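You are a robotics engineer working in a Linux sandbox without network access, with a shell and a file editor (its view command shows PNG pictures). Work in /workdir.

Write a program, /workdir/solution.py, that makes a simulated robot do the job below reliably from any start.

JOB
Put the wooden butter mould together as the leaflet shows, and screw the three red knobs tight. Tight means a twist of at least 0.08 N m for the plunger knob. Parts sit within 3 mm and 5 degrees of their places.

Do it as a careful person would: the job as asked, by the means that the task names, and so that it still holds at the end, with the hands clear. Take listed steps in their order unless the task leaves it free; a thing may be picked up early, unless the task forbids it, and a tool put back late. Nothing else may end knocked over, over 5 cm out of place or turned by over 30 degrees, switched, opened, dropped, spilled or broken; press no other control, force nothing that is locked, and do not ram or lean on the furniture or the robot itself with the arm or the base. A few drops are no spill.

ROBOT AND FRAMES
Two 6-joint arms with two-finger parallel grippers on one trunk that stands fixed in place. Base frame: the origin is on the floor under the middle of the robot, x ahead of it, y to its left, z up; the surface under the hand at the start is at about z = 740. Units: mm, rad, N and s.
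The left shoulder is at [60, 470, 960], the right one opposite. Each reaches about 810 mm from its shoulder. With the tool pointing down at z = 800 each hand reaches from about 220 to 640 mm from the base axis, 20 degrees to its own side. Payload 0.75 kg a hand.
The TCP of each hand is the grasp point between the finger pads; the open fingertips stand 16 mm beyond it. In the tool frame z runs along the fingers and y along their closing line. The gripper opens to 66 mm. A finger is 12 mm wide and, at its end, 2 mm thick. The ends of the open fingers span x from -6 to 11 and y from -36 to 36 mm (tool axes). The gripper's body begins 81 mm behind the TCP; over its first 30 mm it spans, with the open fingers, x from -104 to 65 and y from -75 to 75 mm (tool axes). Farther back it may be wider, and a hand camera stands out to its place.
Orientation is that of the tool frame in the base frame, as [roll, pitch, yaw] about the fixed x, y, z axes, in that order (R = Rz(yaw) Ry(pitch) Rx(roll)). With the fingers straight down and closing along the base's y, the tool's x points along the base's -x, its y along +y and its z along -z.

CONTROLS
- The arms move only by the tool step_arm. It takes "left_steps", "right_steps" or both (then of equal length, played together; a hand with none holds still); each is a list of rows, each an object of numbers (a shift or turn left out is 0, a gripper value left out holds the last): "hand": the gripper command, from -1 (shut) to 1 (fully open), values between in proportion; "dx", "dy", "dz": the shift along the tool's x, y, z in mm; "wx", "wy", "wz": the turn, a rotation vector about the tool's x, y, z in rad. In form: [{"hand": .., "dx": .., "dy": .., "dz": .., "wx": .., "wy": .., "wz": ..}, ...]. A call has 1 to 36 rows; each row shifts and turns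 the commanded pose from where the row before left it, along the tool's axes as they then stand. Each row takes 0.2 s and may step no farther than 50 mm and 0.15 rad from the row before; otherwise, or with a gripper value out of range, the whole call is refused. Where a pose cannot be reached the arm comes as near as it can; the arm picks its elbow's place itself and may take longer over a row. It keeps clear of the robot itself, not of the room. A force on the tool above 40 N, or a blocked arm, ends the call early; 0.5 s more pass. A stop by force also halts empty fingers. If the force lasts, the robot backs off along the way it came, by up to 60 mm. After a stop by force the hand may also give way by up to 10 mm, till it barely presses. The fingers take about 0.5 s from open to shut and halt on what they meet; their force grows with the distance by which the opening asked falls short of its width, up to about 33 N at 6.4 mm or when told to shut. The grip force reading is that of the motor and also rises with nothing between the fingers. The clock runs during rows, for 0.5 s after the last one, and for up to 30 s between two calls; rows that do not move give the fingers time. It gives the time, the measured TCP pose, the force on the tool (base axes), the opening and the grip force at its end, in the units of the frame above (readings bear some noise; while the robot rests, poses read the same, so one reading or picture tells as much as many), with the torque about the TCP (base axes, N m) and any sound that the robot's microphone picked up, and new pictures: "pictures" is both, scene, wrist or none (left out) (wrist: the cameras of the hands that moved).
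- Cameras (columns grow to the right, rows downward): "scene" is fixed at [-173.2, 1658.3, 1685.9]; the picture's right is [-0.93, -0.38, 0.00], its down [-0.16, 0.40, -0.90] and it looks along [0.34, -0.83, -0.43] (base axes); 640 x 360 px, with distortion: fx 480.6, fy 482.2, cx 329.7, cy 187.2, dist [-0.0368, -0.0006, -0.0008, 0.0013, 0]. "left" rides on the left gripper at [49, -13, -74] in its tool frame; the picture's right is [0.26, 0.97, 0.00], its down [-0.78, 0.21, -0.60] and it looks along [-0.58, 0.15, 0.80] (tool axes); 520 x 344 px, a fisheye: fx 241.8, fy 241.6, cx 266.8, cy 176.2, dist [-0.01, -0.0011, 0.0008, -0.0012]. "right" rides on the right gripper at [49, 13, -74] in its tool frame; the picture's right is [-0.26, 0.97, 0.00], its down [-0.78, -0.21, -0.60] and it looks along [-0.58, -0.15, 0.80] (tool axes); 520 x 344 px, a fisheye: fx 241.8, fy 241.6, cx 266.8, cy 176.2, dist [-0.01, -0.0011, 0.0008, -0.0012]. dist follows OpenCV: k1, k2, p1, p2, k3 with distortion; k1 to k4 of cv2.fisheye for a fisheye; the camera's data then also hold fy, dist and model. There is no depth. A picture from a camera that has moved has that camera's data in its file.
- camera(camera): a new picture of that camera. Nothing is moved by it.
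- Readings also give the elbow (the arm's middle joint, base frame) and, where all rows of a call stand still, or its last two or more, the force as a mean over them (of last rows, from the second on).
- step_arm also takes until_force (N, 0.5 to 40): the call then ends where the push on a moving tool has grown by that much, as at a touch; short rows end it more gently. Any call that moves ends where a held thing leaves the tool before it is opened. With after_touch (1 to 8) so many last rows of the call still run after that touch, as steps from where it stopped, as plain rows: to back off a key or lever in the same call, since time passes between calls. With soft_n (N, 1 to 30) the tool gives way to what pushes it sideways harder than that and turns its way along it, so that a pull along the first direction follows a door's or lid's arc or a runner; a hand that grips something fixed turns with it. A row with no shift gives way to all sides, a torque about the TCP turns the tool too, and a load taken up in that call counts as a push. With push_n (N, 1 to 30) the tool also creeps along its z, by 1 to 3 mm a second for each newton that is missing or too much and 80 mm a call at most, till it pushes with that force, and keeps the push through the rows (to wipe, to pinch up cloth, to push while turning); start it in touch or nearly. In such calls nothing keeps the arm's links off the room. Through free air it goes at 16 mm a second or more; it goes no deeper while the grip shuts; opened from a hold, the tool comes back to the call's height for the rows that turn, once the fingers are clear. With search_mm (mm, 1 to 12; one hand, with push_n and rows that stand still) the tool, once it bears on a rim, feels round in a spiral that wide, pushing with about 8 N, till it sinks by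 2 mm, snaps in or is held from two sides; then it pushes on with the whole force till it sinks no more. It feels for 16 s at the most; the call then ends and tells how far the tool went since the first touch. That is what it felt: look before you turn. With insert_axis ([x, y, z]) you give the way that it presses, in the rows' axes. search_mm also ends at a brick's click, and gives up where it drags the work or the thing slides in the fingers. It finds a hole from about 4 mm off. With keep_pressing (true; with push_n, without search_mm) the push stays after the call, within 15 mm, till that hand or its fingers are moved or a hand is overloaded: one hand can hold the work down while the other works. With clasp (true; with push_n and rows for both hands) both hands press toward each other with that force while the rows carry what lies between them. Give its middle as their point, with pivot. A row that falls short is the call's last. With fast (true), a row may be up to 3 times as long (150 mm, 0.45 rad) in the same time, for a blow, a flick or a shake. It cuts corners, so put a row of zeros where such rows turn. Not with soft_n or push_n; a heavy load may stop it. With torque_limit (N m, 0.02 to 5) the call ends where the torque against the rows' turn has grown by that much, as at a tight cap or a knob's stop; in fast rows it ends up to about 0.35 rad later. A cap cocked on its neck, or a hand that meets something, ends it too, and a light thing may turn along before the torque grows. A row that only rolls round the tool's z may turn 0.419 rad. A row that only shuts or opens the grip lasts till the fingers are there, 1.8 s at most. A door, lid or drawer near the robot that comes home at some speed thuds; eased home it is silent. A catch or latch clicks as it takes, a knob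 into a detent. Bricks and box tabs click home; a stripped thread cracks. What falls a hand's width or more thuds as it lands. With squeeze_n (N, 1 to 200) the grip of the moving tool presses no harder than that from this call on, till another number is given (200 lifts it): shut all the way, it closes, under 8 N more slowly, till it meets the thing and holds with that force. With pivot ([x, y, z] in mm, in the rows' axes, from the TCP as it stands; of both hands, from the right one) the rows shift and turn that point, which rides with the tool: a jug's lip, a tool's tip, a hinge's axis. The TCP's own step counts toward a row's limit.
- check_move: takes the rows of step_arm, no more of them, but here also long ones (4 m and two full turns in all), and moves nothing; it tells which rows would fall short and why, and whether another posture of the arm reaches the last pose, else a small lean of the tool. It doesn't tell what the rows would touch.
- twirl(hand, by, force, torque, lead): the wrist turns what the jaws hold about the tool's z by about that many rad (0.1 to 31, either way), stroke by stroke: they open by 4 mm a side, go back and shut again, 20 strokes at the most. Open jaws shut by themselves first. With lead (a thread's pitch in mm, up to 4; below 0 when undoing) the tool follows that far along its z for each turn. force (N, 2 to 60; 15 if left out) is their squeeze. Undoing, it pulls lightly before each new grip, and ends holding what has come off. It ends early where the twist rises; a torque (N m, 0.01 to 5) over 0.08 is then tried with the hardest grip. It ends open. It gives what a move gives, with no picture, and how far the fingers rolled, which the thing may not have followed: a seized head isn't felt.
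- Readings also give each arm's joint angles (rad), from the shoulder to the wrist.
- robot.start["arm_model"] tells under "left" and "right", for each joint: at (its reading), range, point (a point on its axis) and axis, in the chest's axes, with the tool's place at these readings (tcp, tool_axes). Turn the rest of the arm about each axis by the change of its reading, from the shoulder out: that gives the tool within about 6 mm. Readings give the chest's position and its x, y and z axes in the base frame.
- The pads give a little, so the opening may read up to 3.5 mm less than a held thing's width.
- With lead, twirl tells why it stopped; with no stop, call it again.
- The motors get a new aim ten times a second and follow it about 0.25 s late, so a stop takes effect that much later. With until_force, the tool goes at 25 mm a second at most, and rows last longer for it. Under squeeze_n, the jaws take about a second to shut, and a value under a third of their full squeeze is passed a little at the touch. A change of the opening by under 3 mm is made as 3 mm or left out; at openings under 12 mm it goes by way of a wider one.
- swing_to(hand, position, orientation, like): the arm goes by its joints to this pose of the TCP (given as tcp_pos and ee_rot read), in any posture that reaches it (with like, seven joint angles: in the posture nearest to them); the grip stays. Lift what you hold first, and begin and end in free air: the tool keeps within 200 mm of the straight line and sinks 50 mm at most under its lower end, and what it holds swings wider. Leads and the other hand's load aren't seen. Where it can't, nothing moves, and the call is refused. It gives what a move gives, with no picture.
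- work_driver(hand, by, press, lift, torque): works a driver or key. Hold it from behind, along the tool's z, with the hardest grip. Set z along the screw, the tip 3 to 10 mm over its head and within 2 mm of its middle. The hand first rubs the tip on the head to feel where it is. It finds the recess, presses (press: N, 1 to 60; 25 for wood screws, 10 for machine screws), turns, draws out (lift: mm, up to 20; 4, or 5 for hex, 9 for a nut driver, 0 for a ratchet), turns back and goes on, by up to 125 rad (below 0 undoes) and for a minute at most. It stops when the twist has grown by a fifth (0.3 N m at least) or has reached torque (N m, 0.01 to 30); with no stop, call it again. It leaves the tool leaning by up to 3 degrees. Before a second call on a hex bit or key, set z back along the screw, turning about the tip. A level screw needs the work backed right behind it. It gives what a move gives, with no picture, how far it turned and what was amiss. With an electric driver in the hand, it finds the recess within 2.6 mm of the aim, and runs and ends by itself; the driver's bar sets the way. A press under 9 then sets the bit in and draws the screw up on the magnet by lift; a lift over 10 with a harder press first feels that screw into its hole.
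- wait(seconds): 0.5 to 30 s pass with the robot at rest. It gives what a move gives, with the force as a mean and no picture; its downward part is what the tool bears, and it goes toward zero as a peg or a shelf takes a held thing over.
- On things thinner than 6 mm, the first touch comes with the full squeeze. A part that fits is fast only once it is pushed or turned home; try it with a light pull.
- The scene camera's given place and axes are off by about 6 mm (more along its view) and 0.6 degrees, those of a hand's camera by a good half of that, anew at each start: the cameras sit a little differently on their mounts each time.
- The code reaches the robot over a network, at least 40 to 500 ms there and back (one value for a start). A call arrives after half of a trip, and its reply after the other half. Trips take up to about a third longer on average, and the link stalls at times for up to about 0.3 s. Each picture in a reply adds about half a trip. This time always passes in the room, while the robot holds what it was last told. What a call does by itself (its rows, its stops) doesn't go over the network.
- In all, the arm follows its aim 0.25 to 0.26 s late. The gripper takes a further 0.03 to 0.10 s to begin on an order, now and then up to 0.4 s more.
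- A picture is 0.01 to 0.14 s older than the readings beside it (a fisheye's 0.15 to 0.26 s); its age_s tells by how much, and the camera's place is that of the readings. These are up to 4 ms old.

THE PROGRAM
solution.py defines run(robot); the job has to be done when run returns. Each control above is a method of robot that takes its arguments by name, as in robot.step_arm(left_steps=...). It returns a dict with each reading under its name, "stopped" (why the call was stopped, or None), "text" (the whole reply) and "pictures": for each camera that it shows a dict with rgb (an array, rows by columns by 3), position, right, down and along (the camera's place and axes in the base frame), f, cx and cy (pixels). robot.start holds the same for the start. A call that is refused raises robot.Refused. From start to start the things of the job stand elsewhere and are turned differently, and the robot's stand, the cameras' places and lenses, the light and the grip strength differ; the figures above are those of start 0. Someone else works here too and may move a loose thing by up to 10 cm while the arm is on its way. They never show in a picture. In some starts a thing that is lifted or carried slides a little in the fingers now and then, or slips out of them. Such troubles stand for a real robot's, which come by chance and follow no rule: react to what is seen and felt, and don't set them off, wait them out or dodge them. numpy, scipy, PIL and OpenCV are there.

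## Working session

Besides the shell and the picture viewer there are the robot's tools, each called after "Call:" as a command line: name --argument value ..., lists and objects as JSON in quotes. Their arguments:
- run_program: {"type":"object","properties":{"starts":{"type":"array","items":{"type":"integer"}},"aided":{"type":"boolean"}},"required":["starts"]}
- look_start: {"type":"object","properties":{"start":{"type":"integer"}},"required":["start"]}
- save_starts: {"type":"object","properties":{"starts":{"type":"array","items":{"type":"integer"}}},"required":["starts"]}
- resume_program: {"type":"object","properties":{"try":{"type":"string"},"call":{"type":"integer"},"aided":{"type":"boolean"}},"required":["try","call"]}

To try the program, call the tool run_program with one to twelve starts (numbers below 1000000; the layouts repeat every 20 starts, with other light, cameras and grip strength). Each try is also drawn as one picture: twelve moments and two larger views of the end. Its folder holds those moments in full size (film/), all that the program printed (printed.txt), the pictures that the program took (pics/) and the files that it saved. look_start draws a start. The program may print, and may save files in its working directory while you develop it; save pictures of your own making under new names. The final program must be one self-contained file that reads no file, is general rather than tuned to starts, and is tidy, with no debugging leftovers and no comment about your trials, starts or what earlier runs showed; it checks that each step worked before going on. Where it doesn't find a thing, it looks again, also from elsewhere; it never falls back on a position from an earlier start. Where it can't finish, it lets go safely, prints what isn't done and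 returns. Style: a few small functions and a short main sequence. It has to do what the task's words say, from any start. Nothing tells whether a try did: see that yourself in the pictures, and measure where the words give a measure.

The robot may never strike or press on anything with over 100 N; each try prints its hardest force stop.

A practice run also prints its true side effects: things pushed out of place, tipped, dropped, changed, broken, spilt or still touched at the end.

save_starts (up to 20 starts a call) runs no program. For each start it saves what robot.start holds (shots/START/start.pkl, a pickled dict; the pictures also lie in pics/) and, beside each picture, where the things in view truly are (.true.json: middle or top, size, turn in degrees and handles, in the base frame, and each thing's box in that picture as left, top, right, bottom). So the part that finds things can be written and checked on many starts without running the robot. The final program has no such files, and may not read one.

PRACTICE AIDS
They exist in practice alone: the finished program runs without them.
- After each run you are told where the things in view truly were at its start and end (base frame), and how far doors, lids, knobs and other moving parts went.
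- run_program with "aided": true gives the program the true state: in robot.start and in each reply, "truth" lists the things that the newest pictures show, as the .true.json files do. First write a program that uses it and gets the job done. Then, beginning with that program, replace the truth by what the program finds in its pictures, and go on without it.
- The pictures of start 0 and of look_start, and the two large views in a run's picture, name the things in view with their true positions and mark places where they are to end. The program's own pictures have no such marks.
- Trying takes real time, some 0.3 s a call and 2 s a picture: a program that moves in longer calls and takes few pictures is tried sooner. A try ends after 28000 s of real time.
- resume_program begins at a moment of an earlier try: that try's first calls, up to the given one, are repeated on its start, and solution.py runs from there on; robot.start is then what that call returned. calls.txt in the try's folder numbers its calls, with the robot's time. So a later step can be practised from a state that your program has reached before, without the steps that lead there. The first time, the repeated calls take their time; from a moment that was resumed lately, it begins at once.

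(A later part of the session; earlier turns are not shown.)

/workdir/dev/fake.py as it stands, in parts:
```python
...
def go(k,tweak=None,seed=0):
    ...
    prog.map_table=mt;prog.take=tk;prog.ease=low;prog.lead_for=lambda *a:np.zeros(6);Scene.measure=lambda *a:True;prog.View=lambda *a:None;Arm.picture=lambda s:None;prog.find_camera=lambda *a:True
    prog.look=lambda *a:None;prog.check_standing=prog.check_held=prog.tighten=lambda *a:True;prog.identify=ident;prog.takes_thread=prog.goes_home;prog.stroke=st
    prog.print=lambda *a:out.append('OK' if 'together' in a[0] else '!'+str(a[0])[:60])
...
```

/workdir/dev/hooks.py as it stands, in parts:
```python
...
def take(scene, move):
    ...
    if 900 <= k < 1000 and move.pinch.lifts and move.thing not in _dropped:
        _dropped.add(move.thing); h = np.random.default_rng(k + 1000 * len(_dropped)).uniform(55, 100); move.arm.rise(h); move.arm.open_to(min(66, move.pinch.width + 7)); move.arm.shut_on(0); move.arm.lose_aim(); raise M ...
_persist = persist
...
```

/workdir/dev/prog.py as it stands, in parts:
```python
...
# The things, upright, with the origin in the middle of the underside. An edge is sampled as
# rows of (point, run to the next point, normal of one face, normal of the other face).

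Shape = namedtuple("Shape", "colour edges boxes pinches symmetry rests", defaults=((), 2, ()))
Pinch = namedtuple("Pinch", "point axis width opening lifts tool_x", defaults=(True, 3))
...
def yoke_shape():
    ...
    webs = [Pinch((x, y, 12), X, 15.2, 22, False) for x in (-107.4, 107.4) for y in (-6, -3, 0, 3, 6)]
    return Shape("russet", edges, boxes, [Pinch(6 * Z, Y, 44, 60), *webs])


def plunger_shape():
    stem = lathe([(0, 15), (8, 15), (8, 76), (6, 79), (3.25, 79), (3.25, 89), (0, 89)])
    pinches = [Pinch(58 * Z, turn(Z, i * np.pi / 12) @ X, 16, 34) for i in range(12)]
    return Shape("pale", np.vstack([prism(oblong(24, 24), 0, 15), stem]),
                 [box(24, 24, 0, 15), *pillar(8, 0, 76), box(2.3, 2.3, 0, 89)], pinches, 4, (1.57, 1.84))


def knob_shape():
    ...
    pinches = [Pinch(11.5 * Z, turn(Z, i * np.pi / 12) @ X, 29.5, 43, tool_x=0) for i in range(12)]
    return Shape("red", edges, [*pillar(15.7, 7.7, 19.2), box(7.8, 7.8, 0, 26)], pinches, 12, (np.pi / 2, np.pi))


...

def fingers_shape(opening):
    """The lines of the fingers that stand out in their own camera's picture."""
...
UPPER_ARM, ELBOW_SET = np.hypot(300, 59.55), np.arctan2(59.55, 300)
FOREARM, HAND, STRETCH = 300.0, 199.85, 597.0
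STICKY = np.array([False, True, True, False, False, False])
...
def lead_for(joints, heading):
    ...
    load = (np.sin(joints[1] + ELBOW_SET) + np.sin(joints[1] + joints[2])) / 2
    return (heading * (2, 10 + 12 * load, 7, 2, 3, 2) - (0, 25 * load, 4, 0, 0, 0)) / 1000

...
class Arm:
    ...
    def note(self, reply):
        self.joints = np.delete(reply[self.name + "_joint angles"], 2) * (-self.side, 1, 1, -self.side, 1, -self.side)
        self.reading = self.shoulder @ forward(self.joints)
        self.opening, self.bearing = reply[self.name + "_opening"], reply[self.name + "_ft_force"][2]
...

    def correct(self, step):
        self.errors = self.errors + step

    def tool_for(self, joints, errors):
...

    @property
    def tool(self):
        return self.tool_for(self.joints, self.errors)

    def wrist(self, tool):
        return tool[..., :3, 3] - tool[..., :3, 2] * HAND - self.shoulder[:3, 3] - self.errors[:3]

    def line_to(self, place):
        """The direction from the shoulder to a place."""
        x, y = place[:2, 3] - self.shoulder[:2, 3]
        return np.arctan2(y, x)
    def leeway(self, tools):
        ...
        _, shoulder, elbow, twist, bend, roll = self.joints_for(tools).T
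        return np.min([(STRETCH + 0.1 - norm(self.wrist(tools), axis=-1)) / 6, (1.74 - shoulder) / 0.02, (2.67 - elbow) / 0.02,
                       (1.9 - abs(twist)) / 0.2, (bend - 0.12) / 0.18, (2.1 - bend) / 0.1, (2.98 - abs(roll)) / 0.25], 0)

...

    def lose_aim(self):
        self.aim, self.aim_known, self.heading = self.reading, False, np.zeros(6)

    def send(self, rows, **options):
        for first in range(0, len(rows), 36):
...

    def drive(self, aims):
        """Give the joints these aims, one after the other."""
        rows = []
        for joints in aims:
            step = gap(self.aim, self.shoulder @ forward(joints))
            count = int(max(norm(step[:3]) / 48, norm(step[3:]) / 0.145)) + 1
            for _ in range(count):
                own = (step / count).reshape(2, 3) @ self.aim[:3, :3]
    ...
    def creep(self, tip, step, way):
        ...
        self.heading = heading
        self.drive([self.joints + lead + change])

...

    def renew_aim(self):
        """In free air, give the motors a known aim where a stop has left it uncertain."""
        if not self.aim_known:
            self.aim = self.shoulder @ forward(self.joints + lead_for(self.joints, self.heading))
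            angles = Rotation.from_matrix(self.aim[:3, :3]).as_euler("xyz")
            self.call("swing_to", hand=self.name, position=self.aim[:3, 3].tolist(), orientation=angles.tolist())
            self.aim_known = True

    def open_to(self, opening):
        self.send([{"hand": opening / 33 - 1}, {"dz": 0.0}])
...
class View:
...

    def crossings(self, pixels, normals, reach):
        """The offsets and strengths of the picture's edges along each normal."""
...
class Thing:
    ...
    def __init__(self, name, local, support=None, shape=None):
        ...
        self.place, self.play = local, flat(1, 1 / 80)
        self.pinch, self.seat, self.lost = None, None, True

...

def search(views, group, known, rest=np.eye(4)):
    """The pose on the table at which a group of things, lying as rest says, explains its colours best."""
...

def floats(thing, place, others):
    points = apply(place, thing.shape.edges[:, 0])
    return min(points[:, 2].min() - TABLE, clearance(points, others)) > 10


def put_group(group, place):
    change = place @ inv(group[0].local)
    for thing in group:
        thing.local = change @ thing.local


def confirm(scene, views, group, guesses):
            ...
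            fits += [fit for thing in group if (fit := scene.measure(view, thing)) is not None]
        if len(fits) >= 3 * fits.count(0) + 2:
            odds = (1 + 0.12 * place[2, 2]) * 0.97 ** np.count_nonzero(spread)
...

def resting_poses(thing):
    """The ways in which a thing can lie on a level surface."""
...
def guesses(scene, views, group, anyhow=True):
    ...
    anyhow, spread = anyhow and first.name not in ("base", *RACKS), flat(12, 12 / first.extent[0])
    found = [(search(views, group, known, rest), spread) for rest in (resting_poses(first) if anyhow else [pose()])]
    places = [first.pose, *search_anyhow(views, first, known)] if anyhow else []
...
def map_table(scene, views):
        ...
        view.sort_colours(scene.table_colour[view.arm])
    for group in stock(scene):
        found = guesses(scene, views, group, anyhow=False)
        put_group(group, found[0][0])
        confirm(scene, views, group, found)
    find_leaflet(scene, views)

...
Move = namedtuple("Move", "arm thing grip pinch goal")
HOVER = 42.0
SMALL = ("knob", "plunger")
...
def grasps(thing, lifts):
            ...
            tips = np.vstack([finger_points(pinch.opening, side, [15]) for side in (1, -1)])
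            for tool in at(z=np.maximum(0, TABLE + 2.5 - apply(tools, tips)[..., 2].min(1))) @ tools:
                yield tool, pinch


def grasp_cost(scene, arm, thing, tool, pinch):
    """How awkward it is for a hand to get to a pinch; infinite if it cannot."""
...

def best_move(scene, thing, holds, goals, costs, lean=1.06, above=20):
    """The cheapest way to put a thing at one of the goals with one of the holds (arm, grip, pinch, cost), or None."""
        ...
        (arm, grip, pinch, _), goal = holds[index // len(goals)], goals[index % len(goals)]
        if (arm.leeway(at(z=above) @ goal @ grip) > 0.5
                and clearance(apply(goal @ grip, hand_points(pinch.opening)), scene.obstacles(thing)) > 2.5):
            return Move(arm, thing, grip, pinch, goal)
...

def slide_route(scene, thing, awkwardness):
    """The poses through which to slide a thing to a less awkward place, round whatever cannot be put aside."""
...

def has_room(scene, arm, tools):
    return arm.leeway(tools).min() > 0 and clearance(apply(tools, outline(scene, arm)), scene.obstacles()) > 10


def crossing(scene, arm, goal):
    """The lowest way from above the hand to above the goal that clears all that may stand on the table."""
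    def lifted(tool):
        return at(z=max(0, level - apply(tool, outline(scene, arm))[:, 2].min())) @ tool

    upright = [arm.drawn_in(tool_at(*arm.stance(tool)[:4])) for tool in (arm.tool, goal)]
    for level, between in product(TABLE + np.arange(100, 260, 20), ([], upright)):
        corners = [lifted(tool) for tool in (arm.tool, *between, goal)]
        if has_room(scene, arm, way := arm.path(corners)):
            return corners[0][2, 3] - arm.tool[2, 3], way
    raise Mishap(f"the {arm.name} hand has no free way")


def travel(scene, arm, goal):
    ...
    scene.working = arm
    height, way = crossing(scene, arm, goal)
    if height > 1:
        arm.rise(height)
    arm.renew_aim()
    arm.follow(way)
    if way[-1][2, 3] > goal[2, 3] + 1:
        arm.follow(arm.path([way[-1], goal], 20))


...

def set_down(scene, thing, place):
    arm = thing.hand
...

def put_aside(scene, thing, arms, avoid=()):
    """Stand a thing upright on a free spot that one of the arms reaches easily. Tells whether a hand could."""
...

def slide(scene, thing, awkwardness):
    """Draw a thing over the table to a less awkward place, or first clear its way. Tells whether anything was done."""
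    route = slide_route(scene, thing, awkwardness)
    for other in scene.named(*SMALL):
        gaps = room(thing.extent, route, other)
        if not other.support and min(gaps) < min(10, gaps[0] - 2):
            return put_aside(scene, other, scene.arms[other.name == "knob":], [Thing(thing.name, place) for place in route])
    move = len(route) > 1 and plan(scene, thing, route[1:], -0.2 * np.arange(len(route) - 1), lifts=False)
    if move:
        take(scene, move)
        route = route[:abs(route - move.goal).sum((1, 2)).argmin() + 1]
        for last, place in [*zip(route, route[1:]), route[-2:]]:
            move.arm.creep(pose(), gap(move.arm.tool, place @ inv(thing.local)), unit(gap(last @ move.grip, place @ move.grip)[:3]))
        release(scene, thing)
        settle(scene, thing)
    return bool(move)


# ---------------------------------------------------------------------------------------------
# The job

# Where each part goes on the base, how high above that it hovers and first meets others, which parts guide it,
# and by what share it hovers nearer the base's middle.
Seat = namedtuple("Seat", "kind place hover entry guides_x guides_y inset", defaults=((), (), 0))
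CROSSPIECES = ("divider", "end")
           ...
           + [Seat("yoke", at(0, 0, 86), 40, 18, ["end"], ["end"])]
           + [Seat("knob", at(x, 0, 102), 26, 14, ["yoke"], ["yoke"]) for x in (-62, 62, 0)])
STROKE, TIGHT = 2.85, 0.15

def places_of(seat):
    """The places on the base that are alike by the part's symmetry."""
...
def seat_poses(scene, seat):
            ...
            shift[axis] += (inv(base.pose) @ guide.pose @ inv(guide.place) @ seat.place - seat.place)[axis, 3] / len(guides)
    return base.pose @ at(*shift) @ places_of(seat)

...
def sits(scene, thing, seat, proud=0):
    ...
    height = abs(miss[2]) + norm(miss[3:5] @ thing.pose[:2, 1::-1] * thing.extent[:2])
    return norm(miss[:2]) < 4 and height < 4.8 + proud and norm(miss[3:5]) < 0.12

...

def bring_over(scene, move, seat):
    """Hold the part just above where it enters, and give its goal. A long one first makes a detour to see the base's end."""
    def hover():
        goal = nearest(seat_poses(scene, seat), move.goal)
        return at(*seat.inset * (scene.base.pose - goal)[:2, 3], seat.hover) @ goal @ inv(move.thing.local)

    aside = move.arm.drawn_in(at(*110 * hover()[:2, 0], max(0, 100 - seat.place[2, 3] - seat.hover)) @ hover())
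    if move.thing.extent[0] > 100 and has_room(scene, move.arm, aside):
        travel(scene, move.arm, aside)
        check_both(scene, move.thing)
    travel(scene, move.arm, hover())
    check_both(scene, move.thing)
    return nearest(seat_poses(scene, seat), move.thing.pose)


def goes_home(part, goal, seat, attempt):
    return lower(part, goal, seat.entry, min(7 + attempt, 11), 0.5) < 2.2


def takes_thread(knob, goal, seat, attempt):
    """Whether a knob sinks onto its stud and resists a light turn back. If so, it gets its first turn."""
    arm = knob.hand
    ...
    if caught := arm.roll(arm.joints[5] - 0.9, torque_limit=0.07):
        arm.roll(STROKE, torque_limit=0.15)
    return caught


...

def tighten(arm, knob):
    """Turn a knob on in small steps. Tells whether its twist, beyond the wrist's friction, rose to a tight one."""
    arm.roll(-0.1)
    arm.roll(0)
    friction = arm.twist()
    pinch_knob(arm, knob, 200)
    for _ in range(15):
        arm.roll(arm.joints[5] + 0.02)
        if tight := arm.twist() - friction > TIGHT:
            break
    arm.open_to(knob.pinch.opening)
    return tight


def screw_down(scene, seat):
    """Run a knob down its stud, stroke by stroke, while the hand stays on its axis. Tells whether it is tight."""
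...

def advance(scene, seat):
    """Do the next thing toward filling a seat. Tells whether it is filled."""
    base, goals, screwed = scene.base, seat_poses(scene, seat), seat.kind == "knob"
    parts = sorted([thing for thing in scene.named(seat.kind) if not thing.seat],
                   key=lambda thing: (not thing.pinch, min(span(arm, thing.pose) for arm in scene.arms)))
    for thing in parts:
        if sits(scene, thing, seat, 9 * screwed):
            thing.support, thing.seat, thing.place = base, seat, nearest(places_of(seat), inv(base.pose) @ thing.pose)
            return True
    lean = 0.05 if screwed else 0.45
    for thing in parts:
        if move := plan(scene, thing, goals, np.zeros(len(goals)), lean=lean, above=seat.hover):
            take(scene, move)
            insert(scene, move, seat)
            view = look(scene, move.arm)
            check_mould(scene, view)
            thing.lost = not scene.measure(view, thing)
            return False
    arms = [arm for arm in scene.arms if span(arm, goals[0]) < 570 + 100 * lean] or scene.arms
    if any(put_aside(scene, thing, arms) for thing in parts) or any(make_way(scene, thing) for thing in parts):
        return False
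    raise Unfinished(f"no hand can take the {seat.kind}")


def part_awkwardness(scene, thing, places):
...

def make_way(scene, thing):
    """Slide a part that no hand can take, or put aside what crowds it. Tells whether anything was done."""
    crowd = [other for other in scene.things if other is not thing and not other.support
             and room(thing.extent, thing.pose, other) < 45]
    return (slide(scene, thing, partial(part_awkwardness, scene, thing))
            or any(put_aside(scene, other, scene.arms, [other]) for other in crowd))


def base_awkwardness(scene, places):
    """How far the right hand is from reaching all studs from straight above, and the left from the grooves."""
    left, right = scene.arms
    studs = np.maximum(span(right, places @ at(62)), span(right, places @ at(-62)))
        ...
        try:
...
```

```bash
cd /workdir
cp -r src /tmp/src_026; cd src; PYTHONPATH=../dev python3 - <<'E'
from ed import *
# arm
rep('''    return (heading * (2, 10 + 12 * load, 7, 2, 3, 2) - (0, 25 * load, 4, 0, 0, 0)) / 1000''',
    '''    return (heading * (2, 10 + 12 * load, 9, 2, 3, 5) - (0, 25 * load, 6, 0, 0, 0)) / 1000''')
rep('''FOREARM, HAND, STRETCH = 300.0, 199.85, 597.0''','''FOREARM, HAND, STRETCH, SHOULDER_END = 300.0, 199.85, 597.0, 1.215''')
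rep('''        self.joints = np.delete(reply[self.name + "_joint angles"], 2) * (-self.side, 1, 1, -self.side, 1, -self.side)
''','''        self.angles = list(map(float, reply[self.name + "_joint angles"]))
        self.joints = np.delete(self.angles, 2) * (-self.side, 1, 1, -self.side, 1, -self.side)
''')
rep('''        return np.min([(STRETCH + 0.1 - norm(self.wrist(tools), axis=-1)) / 6, (1.74 - shoulder) / 0.02, (2.67 - elbow) / 0.02,
                       (1.9 - abs(twist)) / 0.2, (bend - 0.12) / 0.18, (2.1 - bend) / 0.1, (2.98 - abs(roll)) / 0.25], 0)''',
'''        return np.min([(STRETCH + 0.1 - norm(self.wrist(tools), axis=-1)) / 6, (SHOULDER_END - shoulder) / 0.03,
                       (2.67 - elbow) / 0.02, (1.9 - abs(twist)) / 0.2, (bend - 0.12) / 0.18, (2.1 - bend) / 0.1,
                       (2.98 - abs(roll)) / 0.25], 0)''')
fn('lose_aim','''
    def lose_aim(self):
        self.aim, self.heading = self.reading, np.zeros(6)
''')
rep('''    def drive(self, aims):''','''    def drive(self, aims, stride=48):''')
rep('''        for joints in aims:
            step = gap(self.aim, self.shoulder @ forward(joints))
            count = int(max(norm(step[:3]) / 48,''','''        for joints in aims:
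            joints[1] = min(joints[1], SHOULDER_END)
            step = gap(self.aim, self.shoulder @ forward(joints))
            count = int(max(norm(step[:3]) / stride,''')
rep('''        self.drive([self.joints + lead + change])''','''        self.drive([self.joints + lead + change], stride=9)''')
fn('renew_aim','''
    def renew_aim(self):
        """In free air, give the motors a known aim; stops and long runs of rows leave it uncertain."""
        self.aim = self.shoulder @ forward(self.joints + lead_for(self.joints, self.heading))
        angles = Rotation.from_matrix(self.aim[:3, :3]).as_euler("xyz")
        with suppress(Mishap):
            self.call("swing_to", hand=self.name, position=self.aim[:3, 3].tolist(), orientation=angles.tolist(),
                      like=self.angles)
''')
# scene
rep('''    def correct(self, step):
        self.local = moved(self.local, step)
''','''    @property
    def middle(self):
        return apply(self.pose, self.extent * Z / 2)[0]

    def points(self, place):
        return apply(place, self.shape.edges[:, 0])

    def correct(self, step):
        self.local = moved(self.local, step)
''')
fn('floats','''
def floats(thing, place, others):
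    return min(thing.points(place)[:, 2].min() - TABLE, clearance(thing.points(place), others)) > 10


def doubles(scene, thing):
    """Whether a thing has been fitted onto another of its kind."""
    return any(norm(other.middle - thing.middle) < 9 for other in scene.named(thing.name)
               if other is not thing and not other.lost)
''')
rep('''        if len(fits) >= 3 * fits.count(0) + 2:''','''        if len(fits) >= 3 * fits.count(0) + 2 and not doubles(scene, group[0]):''')
fn('resting_poses','''
def tipped(thing, angle):
    """The pose of a thing on a level surface, tipped about its x axis."""
    place = pose(rotation=turn(X, angle))
    return at(z=-thing.points(place)[:, 2].min()) @ place
''')
rep('''    found = [(search(views, group, known, rest), spread) for rest in (resting_poses(first) if anyhow else [pose()])]''',
'''    found = [(search(views, group, known, tipped(first, angle)), spread) for angle in (0, *first.shape.rests * anyhow)]''')
rep('''def search(views, group, known, rest=np.eye(4)):''','''def search(views, group, known, rest):''')
rep('''    for group in stock(scene):
        found = guesses(scene, views, group, anyhow=False)
        put_group(group, found[0][0])
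        confirm(scene, views, group, found)
''','''    doubtful = []
    for group in stock(scene):
        found = guesses(scene, views, group, anyhow=False)
        put_group(group, found[0][0])
        if not confirm(scene, views, group, found):
            doubtful += group
        for thing in group:
            thing.lost = False
    for thing in doubtful:
        thing.lost = True
''')
# travel
fn('has_room','''
def has_room(scene, arm, tools):
    return arm.leeway(tools).min() > 0 and clearance(apply(tools, outline(scene, arm)), scene.obstacles()) > 18
''')
fn('crossing','''
def crossing(scene, arm, goal):
    """The corners of the lowest way from above the hand to above the goal that clears all that may stand on the table."""
    def lifted(tool):
        return at(z=max(0, level - apply(tool, outline(scene, arm))[:, 2].min())) @ tool

    upright = [arm.drawn_in(tool_at(*arm.stance(tool)[:4])) for tool in (arm.tool, goal)]
    for level, between in product(TABLE + np.arange(100, 280, 15), ([], upright)):
        corners = [lifted(tool) for tool in (arm.tool, *between, at(z=15) @ goal)]
        if has_room(scene, arm, arm.path(corners, 12)):
            return corners
    raise Mishap(f"the {arm.name} hand has no free way")
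''')
rep('''    height, way = crossing(scene, arm, goal)
    if height > 1:
        arm.rise(height)
    arm.renew_aim()
    arm.follow(way)
    if way[-1][2, 3] > goal[2, 3] + 1:
        arm.follow(arm.path([way[-1], goal], 20))
''','''    corners = crossing(scene, arm, goal)
    if (height := corners[0][2, 3] - arm.tool[2, 3]) > 1:
        arm.rise(height)
    for way in arm.path(corners), arm.path([corners[-1], goal], 20):
        arm.renew_aim()
        arm.follow(way)
''')
E
grep -n "shape.edges\[:, 0\]" *.py
```

```text
p5_scene.py:27:        return apply(place, self.shape.edges[:, 0])
```

```bash
cd /workdir/src; PYTHONPATH=../dev python3 - <<'E'
from ed import *
rep('''has_room(scene, arm, arm.path(corners, 12))''','''has_room(scene, arm, arm.path([corners[0], *corners], 12))''')
# shapes
rep('''Shape = namedtuple("Shape", "colour edges boxes pinches symmetry rests", defaults=((), 2, ()))''',
'''Shape = namedtuple("Shape", "colour edges boxes pinches symmetry rests rocks", defaults=((), 2, (), 0))''')
rep('''# rows of (point, run to the next point, normal of one face, normal of the other face).
''','''# rows of (point, run to the next point, normal of one face, normal of the other face).
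# Tipped about its x axis, a thing lies still at its rests and rocks back upright from "rocks".
''')
rep('''    return Shape("russet", edges, boxes, [Pinch(6 * Z, Y, 44, 60), *webs])''',
'''    faces = [Pinch((x, y, 6), Z, 12, 23) for x in (-31, 31) for y in (-10, 10)]
    return Shape("russet", edges, boxes, [Pinch(6 * Z, Y, 44, 60), *faces, *webs], 2, (np.pi / 2,), 0.8)''')
rep('''    pinches = [Pinch(58 * Z, turn(Z, i * np.pi / 12) @ X, 16, 34) for i in range(12)]
''','''    pinches = [Pinch(58 * Z, turn(Z, i * np.pi / 12) @ X, 16, 34) for i in range(12)]
    pinches += [Pinch(6 * Z, axis, 48, 58) for axis in (X, Y)]
''')
rep('''pinches, 4, (1.57, 1.84))''','''pinches, 4, (1.84, 1.57), 0.5)''')
rep('''pinches, 12, (np.pi / 2, np.pi))''','''pinches, 12, (np.pi / 2, np.pi), 0.45)''')
# plan
fn('grasp_cost','''
def hand_room(scene, thing, tools, pinch):
    """How far a hand that is open for a pinch keeps from all other things, and its body from the table."""
    return min(clearance(apply(tools, hand_points(pinch.opening)), scene.obstacles(thing)),
               apply(tools, PALM)[..., 2].min() - TABLE - 5)


def grasp_cost(scene, arm, thing, tool, pinch):
    """How awkward it is for a hand to get to a pinch; infinite if it cannot."""
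    way = np.array([tool, tool @ at(z=-HOVER), at(z=25) @ tool])
    if tilt(tool) > 1.06 or min((leeway := arm.leeway(way)) - (0.25, 0, 0)) < 0:
        return np.inf
    space = hand_room(scene, thing, way[:2], pinch)
    if space < 3 or clearance(apply(way[:2], hand_points(pinch.opening)), [thing]) < 1:
        return np.inf
    return (2 / space + max(0, 1 - min(leeway)) + tilt(tool) + 0.04 * abs(arm.joints_for(tool)[5])
            + 0.003 * abs(pinch.point[0]) + 0.5 * (pinch.width != thing.shape.pinches[0].width))


def holds_on(scene, thing, lifts=True):
    """The ways (arm, grip, pinch, cost) in which a thing is held or can be taken."""
    if thing.hand:
        return [(thing.hand, inv(thing.local), thing.pinch, 0)]
    return [(arm, inv(thing.pose) @ tool, pinch, cost) for tool, pinch in grasps(thing, lifts) for arm in scene.arms
            if (cost := grasp_cost(scene, arm, thing, tool, pinch)) < np.inf]
''')
fn('plan','')
fn('best_move','''
def plan(scene, thing, holds, goals, costs, lean=1.06, above=20):
    """The cheapest move that puts a thing at one of the goals with one of the holds, or None."""
    table = np.full((len(holds), len(goals)), np.inf)
    for row, (arm, grip, _, effort) in zip(table, holds):
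        tools = goals @ grip
        level = (tilt(tools) < lean) & ((tools[:, 2, :3] @ PALM.T).min(1) + tools[:, 2, 3] > TABLE + 8)
        if len(tools := tools[level]):
            effort = effort + tilt(tools) + 0.06 * abs(arm.joints_for(tools)[:, 5])
            row[level] = np.where(arm.leeway(tools) > 1, costs[level] + effort, np.inf)
    for index in np.argsort(table, axis=None)[:min(300, np.isfinite(table).sum())]:
        (arm, grip, pinch, _), goal = holds[index // len(goals)], goals[index % len(goals)]
        if arm.leeway(at(z=above) @ goal @ grip) > 0.5 and hand_room(scene, thing, goal @ grip, pinch) > 2.5:
            return Move(arm, thing, grip, pinch, goal)
    return None
''')
rep('''def slide_route(''','''def plan_aside(scene, thing, arms, avoid=()):
    """A move that leaves a thing on a free spot, upright or so that it rocks upright, or None."""
    holds, (places, costs) = holds_on(scene, thing), free_spots(scene, thing, arms, avoid)
    rocking = [places @ tipped(thing, thing.shape.rocks) @ alike for alike in symmetries(thing.shape)]
    moves = (plan(scene, thing, holds, goals, costs) for goals in (places, *rocking))
    return next(filter(None, moves), None)


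def plan_turn_over(scene, thing):
    """A move that lays a thing on its side where a hand can then stand it up, or None."""
    holds, (places, costs) = holds_on(scene, thing), free_spots(scene, thing, scene.arms)
    lying, trial = np.array([tipped(thing, thing.shape.rests[0] + more) for more in (0, 0.35, 0.7)]), copy(thing)
    spots = places[np.argsort(costs + RANDOM.random(len(costs)))[:60]]
    for place, alike in product(spots, symmetries(thing.shape)):
        goals = place @ lying @ alike
        if move := plan(scene, thing, holds, goals, np.arange(len(goals))):
            kept, thing.local = thing.local, goals[0]
            works = clearance(thing.points(thing.pose), scene.obstacles(thing)) > 12 and plan_aside(scene, thing, scene.arms)
            thing.local = kept
            if works:
                return move
    return None


def slide_route(''')
rep('''    lying, trial = np.array([tipped(thing, thing.shape.rests[0] + more) for more in (0, 0.35, 0.7)]), copy(thing)''',
'''    lying = np.array([tipped(thing, thing.shape.rests[0] + more) for more in (0, 0.35, 0.7)])''')
rep('''def fingers_shape(opening):''','''def symmetries(shape):
    """The turns about its upright axis that leave a shape as it is."""
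    return at(yaw=np.linspace(0, 2 * np.pi, shape.symmetry, endpoint=False))


def fingers_shape(opening):''')
fn('set_down','''
def set_down(scene, move):
    """Put the held thing on the table. Where it is not sure to stand as meant, it has to be looked for."""
    arm, thing = move.arm, move.thing
    travel(scene, arm, at(z=20) @ move.goal @ inv(thing.local))
    seen = check_held(scene, look(scene, arm), thing)
    lower(thing, at(z=-2) @ move.goal, press=5.5, slack=4)
    release(scene, thing)
    if seen and thing.pose[2, 2] > 0.98:
        settle(scene, thing)
        thing.lost = tilt(arm.tool) < 0.3 and not check_standing(scene, look(scene, arm), thing)
''')
fn('put_aside','''
def carry(scene, move):
    """Take a thing to another place on the table, if there is a move for that. Tells whether there is."""
    if move:
        take(scene, move)
        set_down(scene, move)
    return bool(move)
''')
fn('slide','''
def slide(scene, thing, awkwardness):
    """Draw a thing over the table to a less awkward place, or first clear its way. Tells whether anything was done."""
    route = slide_route(scene, thing, awkwardness)
    for other in scene.named(*SMALL):
        gaps = room(thing.extent, route, other)
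        if other is not thing and not other.support and min(gaps) < min(10, gaps[0] - 2):
            trail = [Thing(thing.name, place) for place in route]
            return carry(scene, plan_aside(scene, other, scene.arms[other.name == "knob":], trail))
    move = len(route) > 1 and plan(scene, thing, holds_on(scene, thing, False), route[1:], -0.2 * np.arange(len(route) - 1))
    if move:
        take(scene, move)
        route = route[:abs(route - move.goal).sum((1, 2)).argmin() + 1]
        for last, place in [*zip(route, route[1:]), route[-2:]]:
            move.arm.creep(pose(), gap(move.arm.tool, place @ inv(thing.local)), unit(gap(last @ move.grip, place @ move.grip)[:3]))
        release(scene, thing)
        settle(scene, thing)
    return bool(move)
''')
E
```

```text
(no output)
```

```bash
cd /workdir/src; PYTHONPATH=../dev python3 - <<'E'
from ed import *
fn('hand_room','''
def off_table(tools, pinch):
    """Whether the fingertips stay above the table, and the hand's body well above it."""
    points = hand_points(pinch.opening)
    return (tools[..., 2, :3] @ points.T + 0.1 * points[:, 2]).min(-1) + tools[..., 2, 3] > TABLE
''')
fn('grasp_cost','''
def grasp_cost(scene, arm, thing, tool, pinch):
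    """How awkward it is for a hand to get to a pinch; infinite if it cannot."""
    way = np.array([tool, tool @ at(z=-HOVER), at(z=25) @ tool])
    leeway = arm.leeway(way)
    if min(leeway - (0.25, 0, 0)) < 0:
        return np.inf
    points = apply(way[:2], hand_points(pinch.opening))
    if clearance(points, [thing]) < 1 or (space := clearance(points, scene.obstacles(thing))) < 3:
        return np.inf
    return (2 / space + max(0, 1 - min(leeway)) + tilt(tool) + 0.04 * abs(arm.joints_for(tool)[5])
            + 0.003 * abs(pinch.point[0]) + 0.5 * (pinch.width != thing.shape.pinches[0].width))
''')
rep('''            for tool in at(z=np.maximum(0, TABLE + 2.5 - apply(tools, tips)[..., 2].min(1))) @ tools:
                yield tool, pinch''','''            tools = at(z=np.maximum(0, TABLE + 2.5 - apply(tools, tips)[..., 2].min(1))) @ tools
            for tool in tools[(tilt(tools) < MOST_LEAN) & off_table(tools, pinch)]:
                yield tool, pinch''')
rep('''HOVER = 42.0''','''HOVER, MOST_LEAN = 42.0, 1.06''')
rep('''lean=1.06, above=20):''','''lean=MOST_LEAN, above=20):''')
rep('''(tilt(tools) < lean) & ((tools[:, 2, :3] @ PALM.T).min(1) + tools[:, 2, 3] > TABLE + 8)''','''(tilt(tools) < lean) & off_table(tools, pinch)''')
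rep('''        if arm.leeway(at(z=above) @ goal @ grip) > 0.5 and hand_room(scene, thing, goal @ grip, pinch) > 2.5:''',
'''        if (arm.leeway(at(z=above) @ goal @ grip) > 0.5
                and clearance(apply(goal @ grip, hand_points(pinch.opening)), scene.obstacles(thing)) > 2.5):''')
# job
rep('''# Where each part goes on the base, how high above that it hovers and first meets others, which parts guide it,
# and by what share it hovers nearer the base's middle.
Seat = namedtuple("Seat", "kind place hover entry guides_x guides_y inset", defaults=((), (), 0))''',
'''# Where each part goes on the base, how high above that it hovers and first meets others, which parts guide it,
# by what share it hovers nearer the base's middle, and how far the hand may lean.
Seat = namedtuple("Seat", "kind place hover entry guides_x guides_y inset lean", defaults=((), (), 0, 0.45))''')
rep('''["yoke"], ["yoke"]) for x''','''["yoke"], ["yoke"], lean=0.05) for x''')
fn('places_of','')
rep('''    return base.pose @ at(*shift) @ places_of(seat)''','''    return base.pose @ at(*shift) @ seat.place @ symmetries(SHAPES[seat.kind])''')
rep('''    return norm(miss[:2]) < 4 and height < 4.8 + proud and norm(miss[3:5]) < 0.12''',
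'''    return norm(miss[:2]) < 5 and height < 4.8 + proud and norm(miss[3:5]) < max(0.12, 4.5 / thing.extent[0])''')
rep('''def bring_over(''','''def check_placed(scene, arm, thing):
    """Measure the mould and a part that has been left on it. Tells whether the part was seen."""
    thing.lost, view = True, look(scene, arm)
    check_mould(scene, view)
    thing.lost = not scene.measure(view, thing)
    return not thing.lost


def bring_over(''')
fn('bring_over','''
def bring_over(scene, move, seat):
    """Hold the part just above where it enters, and give its goal. A long one first makes a detour to see the base's end."""
    def goal():
        return nearest(seat_poses(scene, seat), move.goal)

    def hover():
        return at(*seat.inset * (scene.base.pose - goal())[:2, 3], seat.hover) @ goal() @ inv(thing.local)

    arm, thing = move.arm, move.thing
    aside = arm.drawn_in(at(*110 * hover()[:2, 0], max(0, 100 - seat.place[2, 3] - seat.hover)) @ hover())
    if thing.extent[0] > 100 and has_room(scene, arm, aside):
        travel(scene, arm, aside)
        check_both(scene, thing)
    travel(scene, arm, hover())
    check_both(scene, thing)
    tool = goal() @ inv(thing.local)
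    if tilt(tool) > seat.lean + 0.07 or arm.leeway(tool) < -0.2:
        raise Mishap(f"the {thing.name} sits askew in the fingers")
    return goal()
''')
fn('goes_home','''
def goes_home(part, goal, seat, attempt):
    return lower(part, goal, seat.entry, min(7 + attempt, 11), 0.5) < min(0.4 * seat.entry, 4.5) + 0.3 * attempt
''')
rep('''        arm.roll(STROKE, torque_limit=0.15)
''','''        arm.roll(STROKE, torque_limit=0.15)
        knob.local = inv(arm.tool) @ at(z=7) @ goal
''')
fn('tighten','''
def tighten(arm, knob):
    """Turn a knob on in small steps. Tells whether its twist, beyond the wrist's friction, rose to a tight one."""
    arm.roll(arm.joints[5] + 0.05)
    friction = arm.twist()
    pinch_knob(arm, knob, 200)
    for _ in range(20):
        arm.roll(arm.joints[5] + 0.02)
        if tight := arm.twist() - friction > TIGHT:
            break
    arm.open_to(knob.pinch.opening)
    return tight
''')
fn('screw_down','''
def screw_down(scene, knob, seat):
    """Run a knob down with the hand on its axis, then tighten it with the middle of the pads. Tells whether it is tight."""
    def round_knob():
        return tool_at(*knob.pose[:2, 3], TABLE + seat.place[2, 3] + 22, arm.line_to(knob.pose))

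    arm, knob.pinch = min(scene.arms, key=lambda arm: span(arm, knob.pose)), knob.shape.pinches[0]
    arm.open_to(knob.pinch.opening)
    travel(scene, arm, at(z=HOVER) @ round_knob())
    if not check_placed(scene, arm, knob):
        return False
    knob.lost = True
    ease(arm, pose(), round_knob(), -Z, 20, entry=6, slack=0.7)
    for _ in range(8):
        if norm(gap(arm.tool, round_knob())[:3] * (1, 1, 0.4)) > 3 or stroke(arm, knob):
            break
    arm.roll(0)
    ease(arm, pose(), round_knob() @ at(-3, 0, 4.5), -Z, 20, entry=2, slack=0.7)
    tight = tighten(arm, knob)
    arm.rise(HOVER)
    knob.local = seat_poses(scene, seat)[0]
    scene.forget(scene.rows[knob], [1.5, 1.5, 4, 0, 0, 0])
    return check_placed(scene, arm, knob) and tight and sits(scene, knob, seat)
''')
fn('advance','''
def advance(scene, seat):
    """Do the next thing toward filling a seat. Tells whether it is filled."""
    goals, screwed = seat_poses(scene, seat), seat.kind == "knob"
    parts = sorted([thing for thing in scene.named(seat.kind) if thing.support is not scene.base],
                   key=lambda thing: (not thing.pinch, min(span(arm, thing.pose) for arm in scene.arms)))
    for thing in parts:
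        if sits(scene, thing, seat, 9 * screwed):
            if filled := not screwed or screw_down(scene, thing, seat):
                thing.support = scene.base
                thing.place = nearest(seat.place @ symmetries(thing.shape), inv(scene.base.pose) @ thing.pose)
            return filled
    for thing in parts:
        if move := plan(scene, thing, holds_on(scene, thing), goals, np.zeros(len(goals)), seat.lean, seat.hover):
            take(scene, move)
            insert(scene, move, seat)
            check_placed(scene, move.arm, thing)
            return False
    arms = [arm for arm in scene.arms if span(arm, goals[0]) < 570 + 100 * seat.lean] or scene.arms
    if (any(carry(scene, plan_aside(scene, thing, arms)) for thing in parts)
            or any(make_way(scene, thing) for thing in parts)):
        return False
    raise Unfinished(f"no hand can take the {seat.kind}")
''')
fn('make_way','''
def make_way(scene, thing):
    """Slide or turn over a part that no hand can stand elsewhere, or put aside what crowds it. Tells whether one could."""
    crowd = [other for other in scene.things if other is not thing and not other.support
             and clearance(thing.points(thing.pose), [other]) < 45]
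    if thing.pose[2, 2] > 0.98:
        done = slide(scene, thing, partial(part_awkwardness, scene, thing))
    else:
        done = carry(scene, plan_turn_over(scene, thing))
    return done or any(carry(scene, plan_aside(scene, other, scene.arms, [other])) for other in crowd)
''')
rep('''        if move := carried and plan(scene, thing, *free_spots(scene, thing, [thing.hand])):
            set_down(scene, thing, move.goal)''','''        if move := carried and plan_aside(scene, thing, [thing.hand]):
            set_down(scene, move)''')
rep('''    for _ in range(12):
        try:''','''    for _ in range(16):
        try:''')
rep('''    for seat in LEAFLET:
        steps.append((f"fit the next {seat.kind}", partial(advance, seat=seat)))
        if seat.kind == "knob":
            steps.append(("tighten it", partial(screw_down, seat=seat)))
''','''    steps += [(f"fit the next {seat.kind}", partial(advance, seat=seat)) for seat in LEAFLET]
''')
rep('''        self.pinch, self.seat, self.lost = None, None, True''','''        self.pinch, self.lost = None, True''')
rep('''    def points(self, place):''','''    @property
    def upright(self):
        return self.pose[2, 2] > 0.98

    def points(self, place):''')
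rep('''    if thing.pose[2, 2] > 0.98:''','''    if thing.upright:''')
rep('''seen and thing.pose[2, 2] > 0.98:''','''seen and thing.upright:''')
E
grep -n "\.seat\b" *.py ../dev/hooks.py ../dev/fake.py ../dev/p8.py ../dev/p9.py | cut -c1-160
```

```text
../dev/hooks.py:31:    if n := sum(bool(t.seat) for t in scene.things): g['draw_base_near'] = g['survey']; g['_SKIP'] = n; del LEAFLET[:n]
../dev/p8.py:5:seat=LEAFLET[sum(bool(t.seat) for t in s.things)];goals=seat_poses(s,seat);print('base',gap(pose(),s.things[0].pose),'goal',goals[0][:3,3],[span(
../dev/p8.py:7:    if t.seat:continue
../dev/p9.py:19:        if not t.seat:why(s,t)
```

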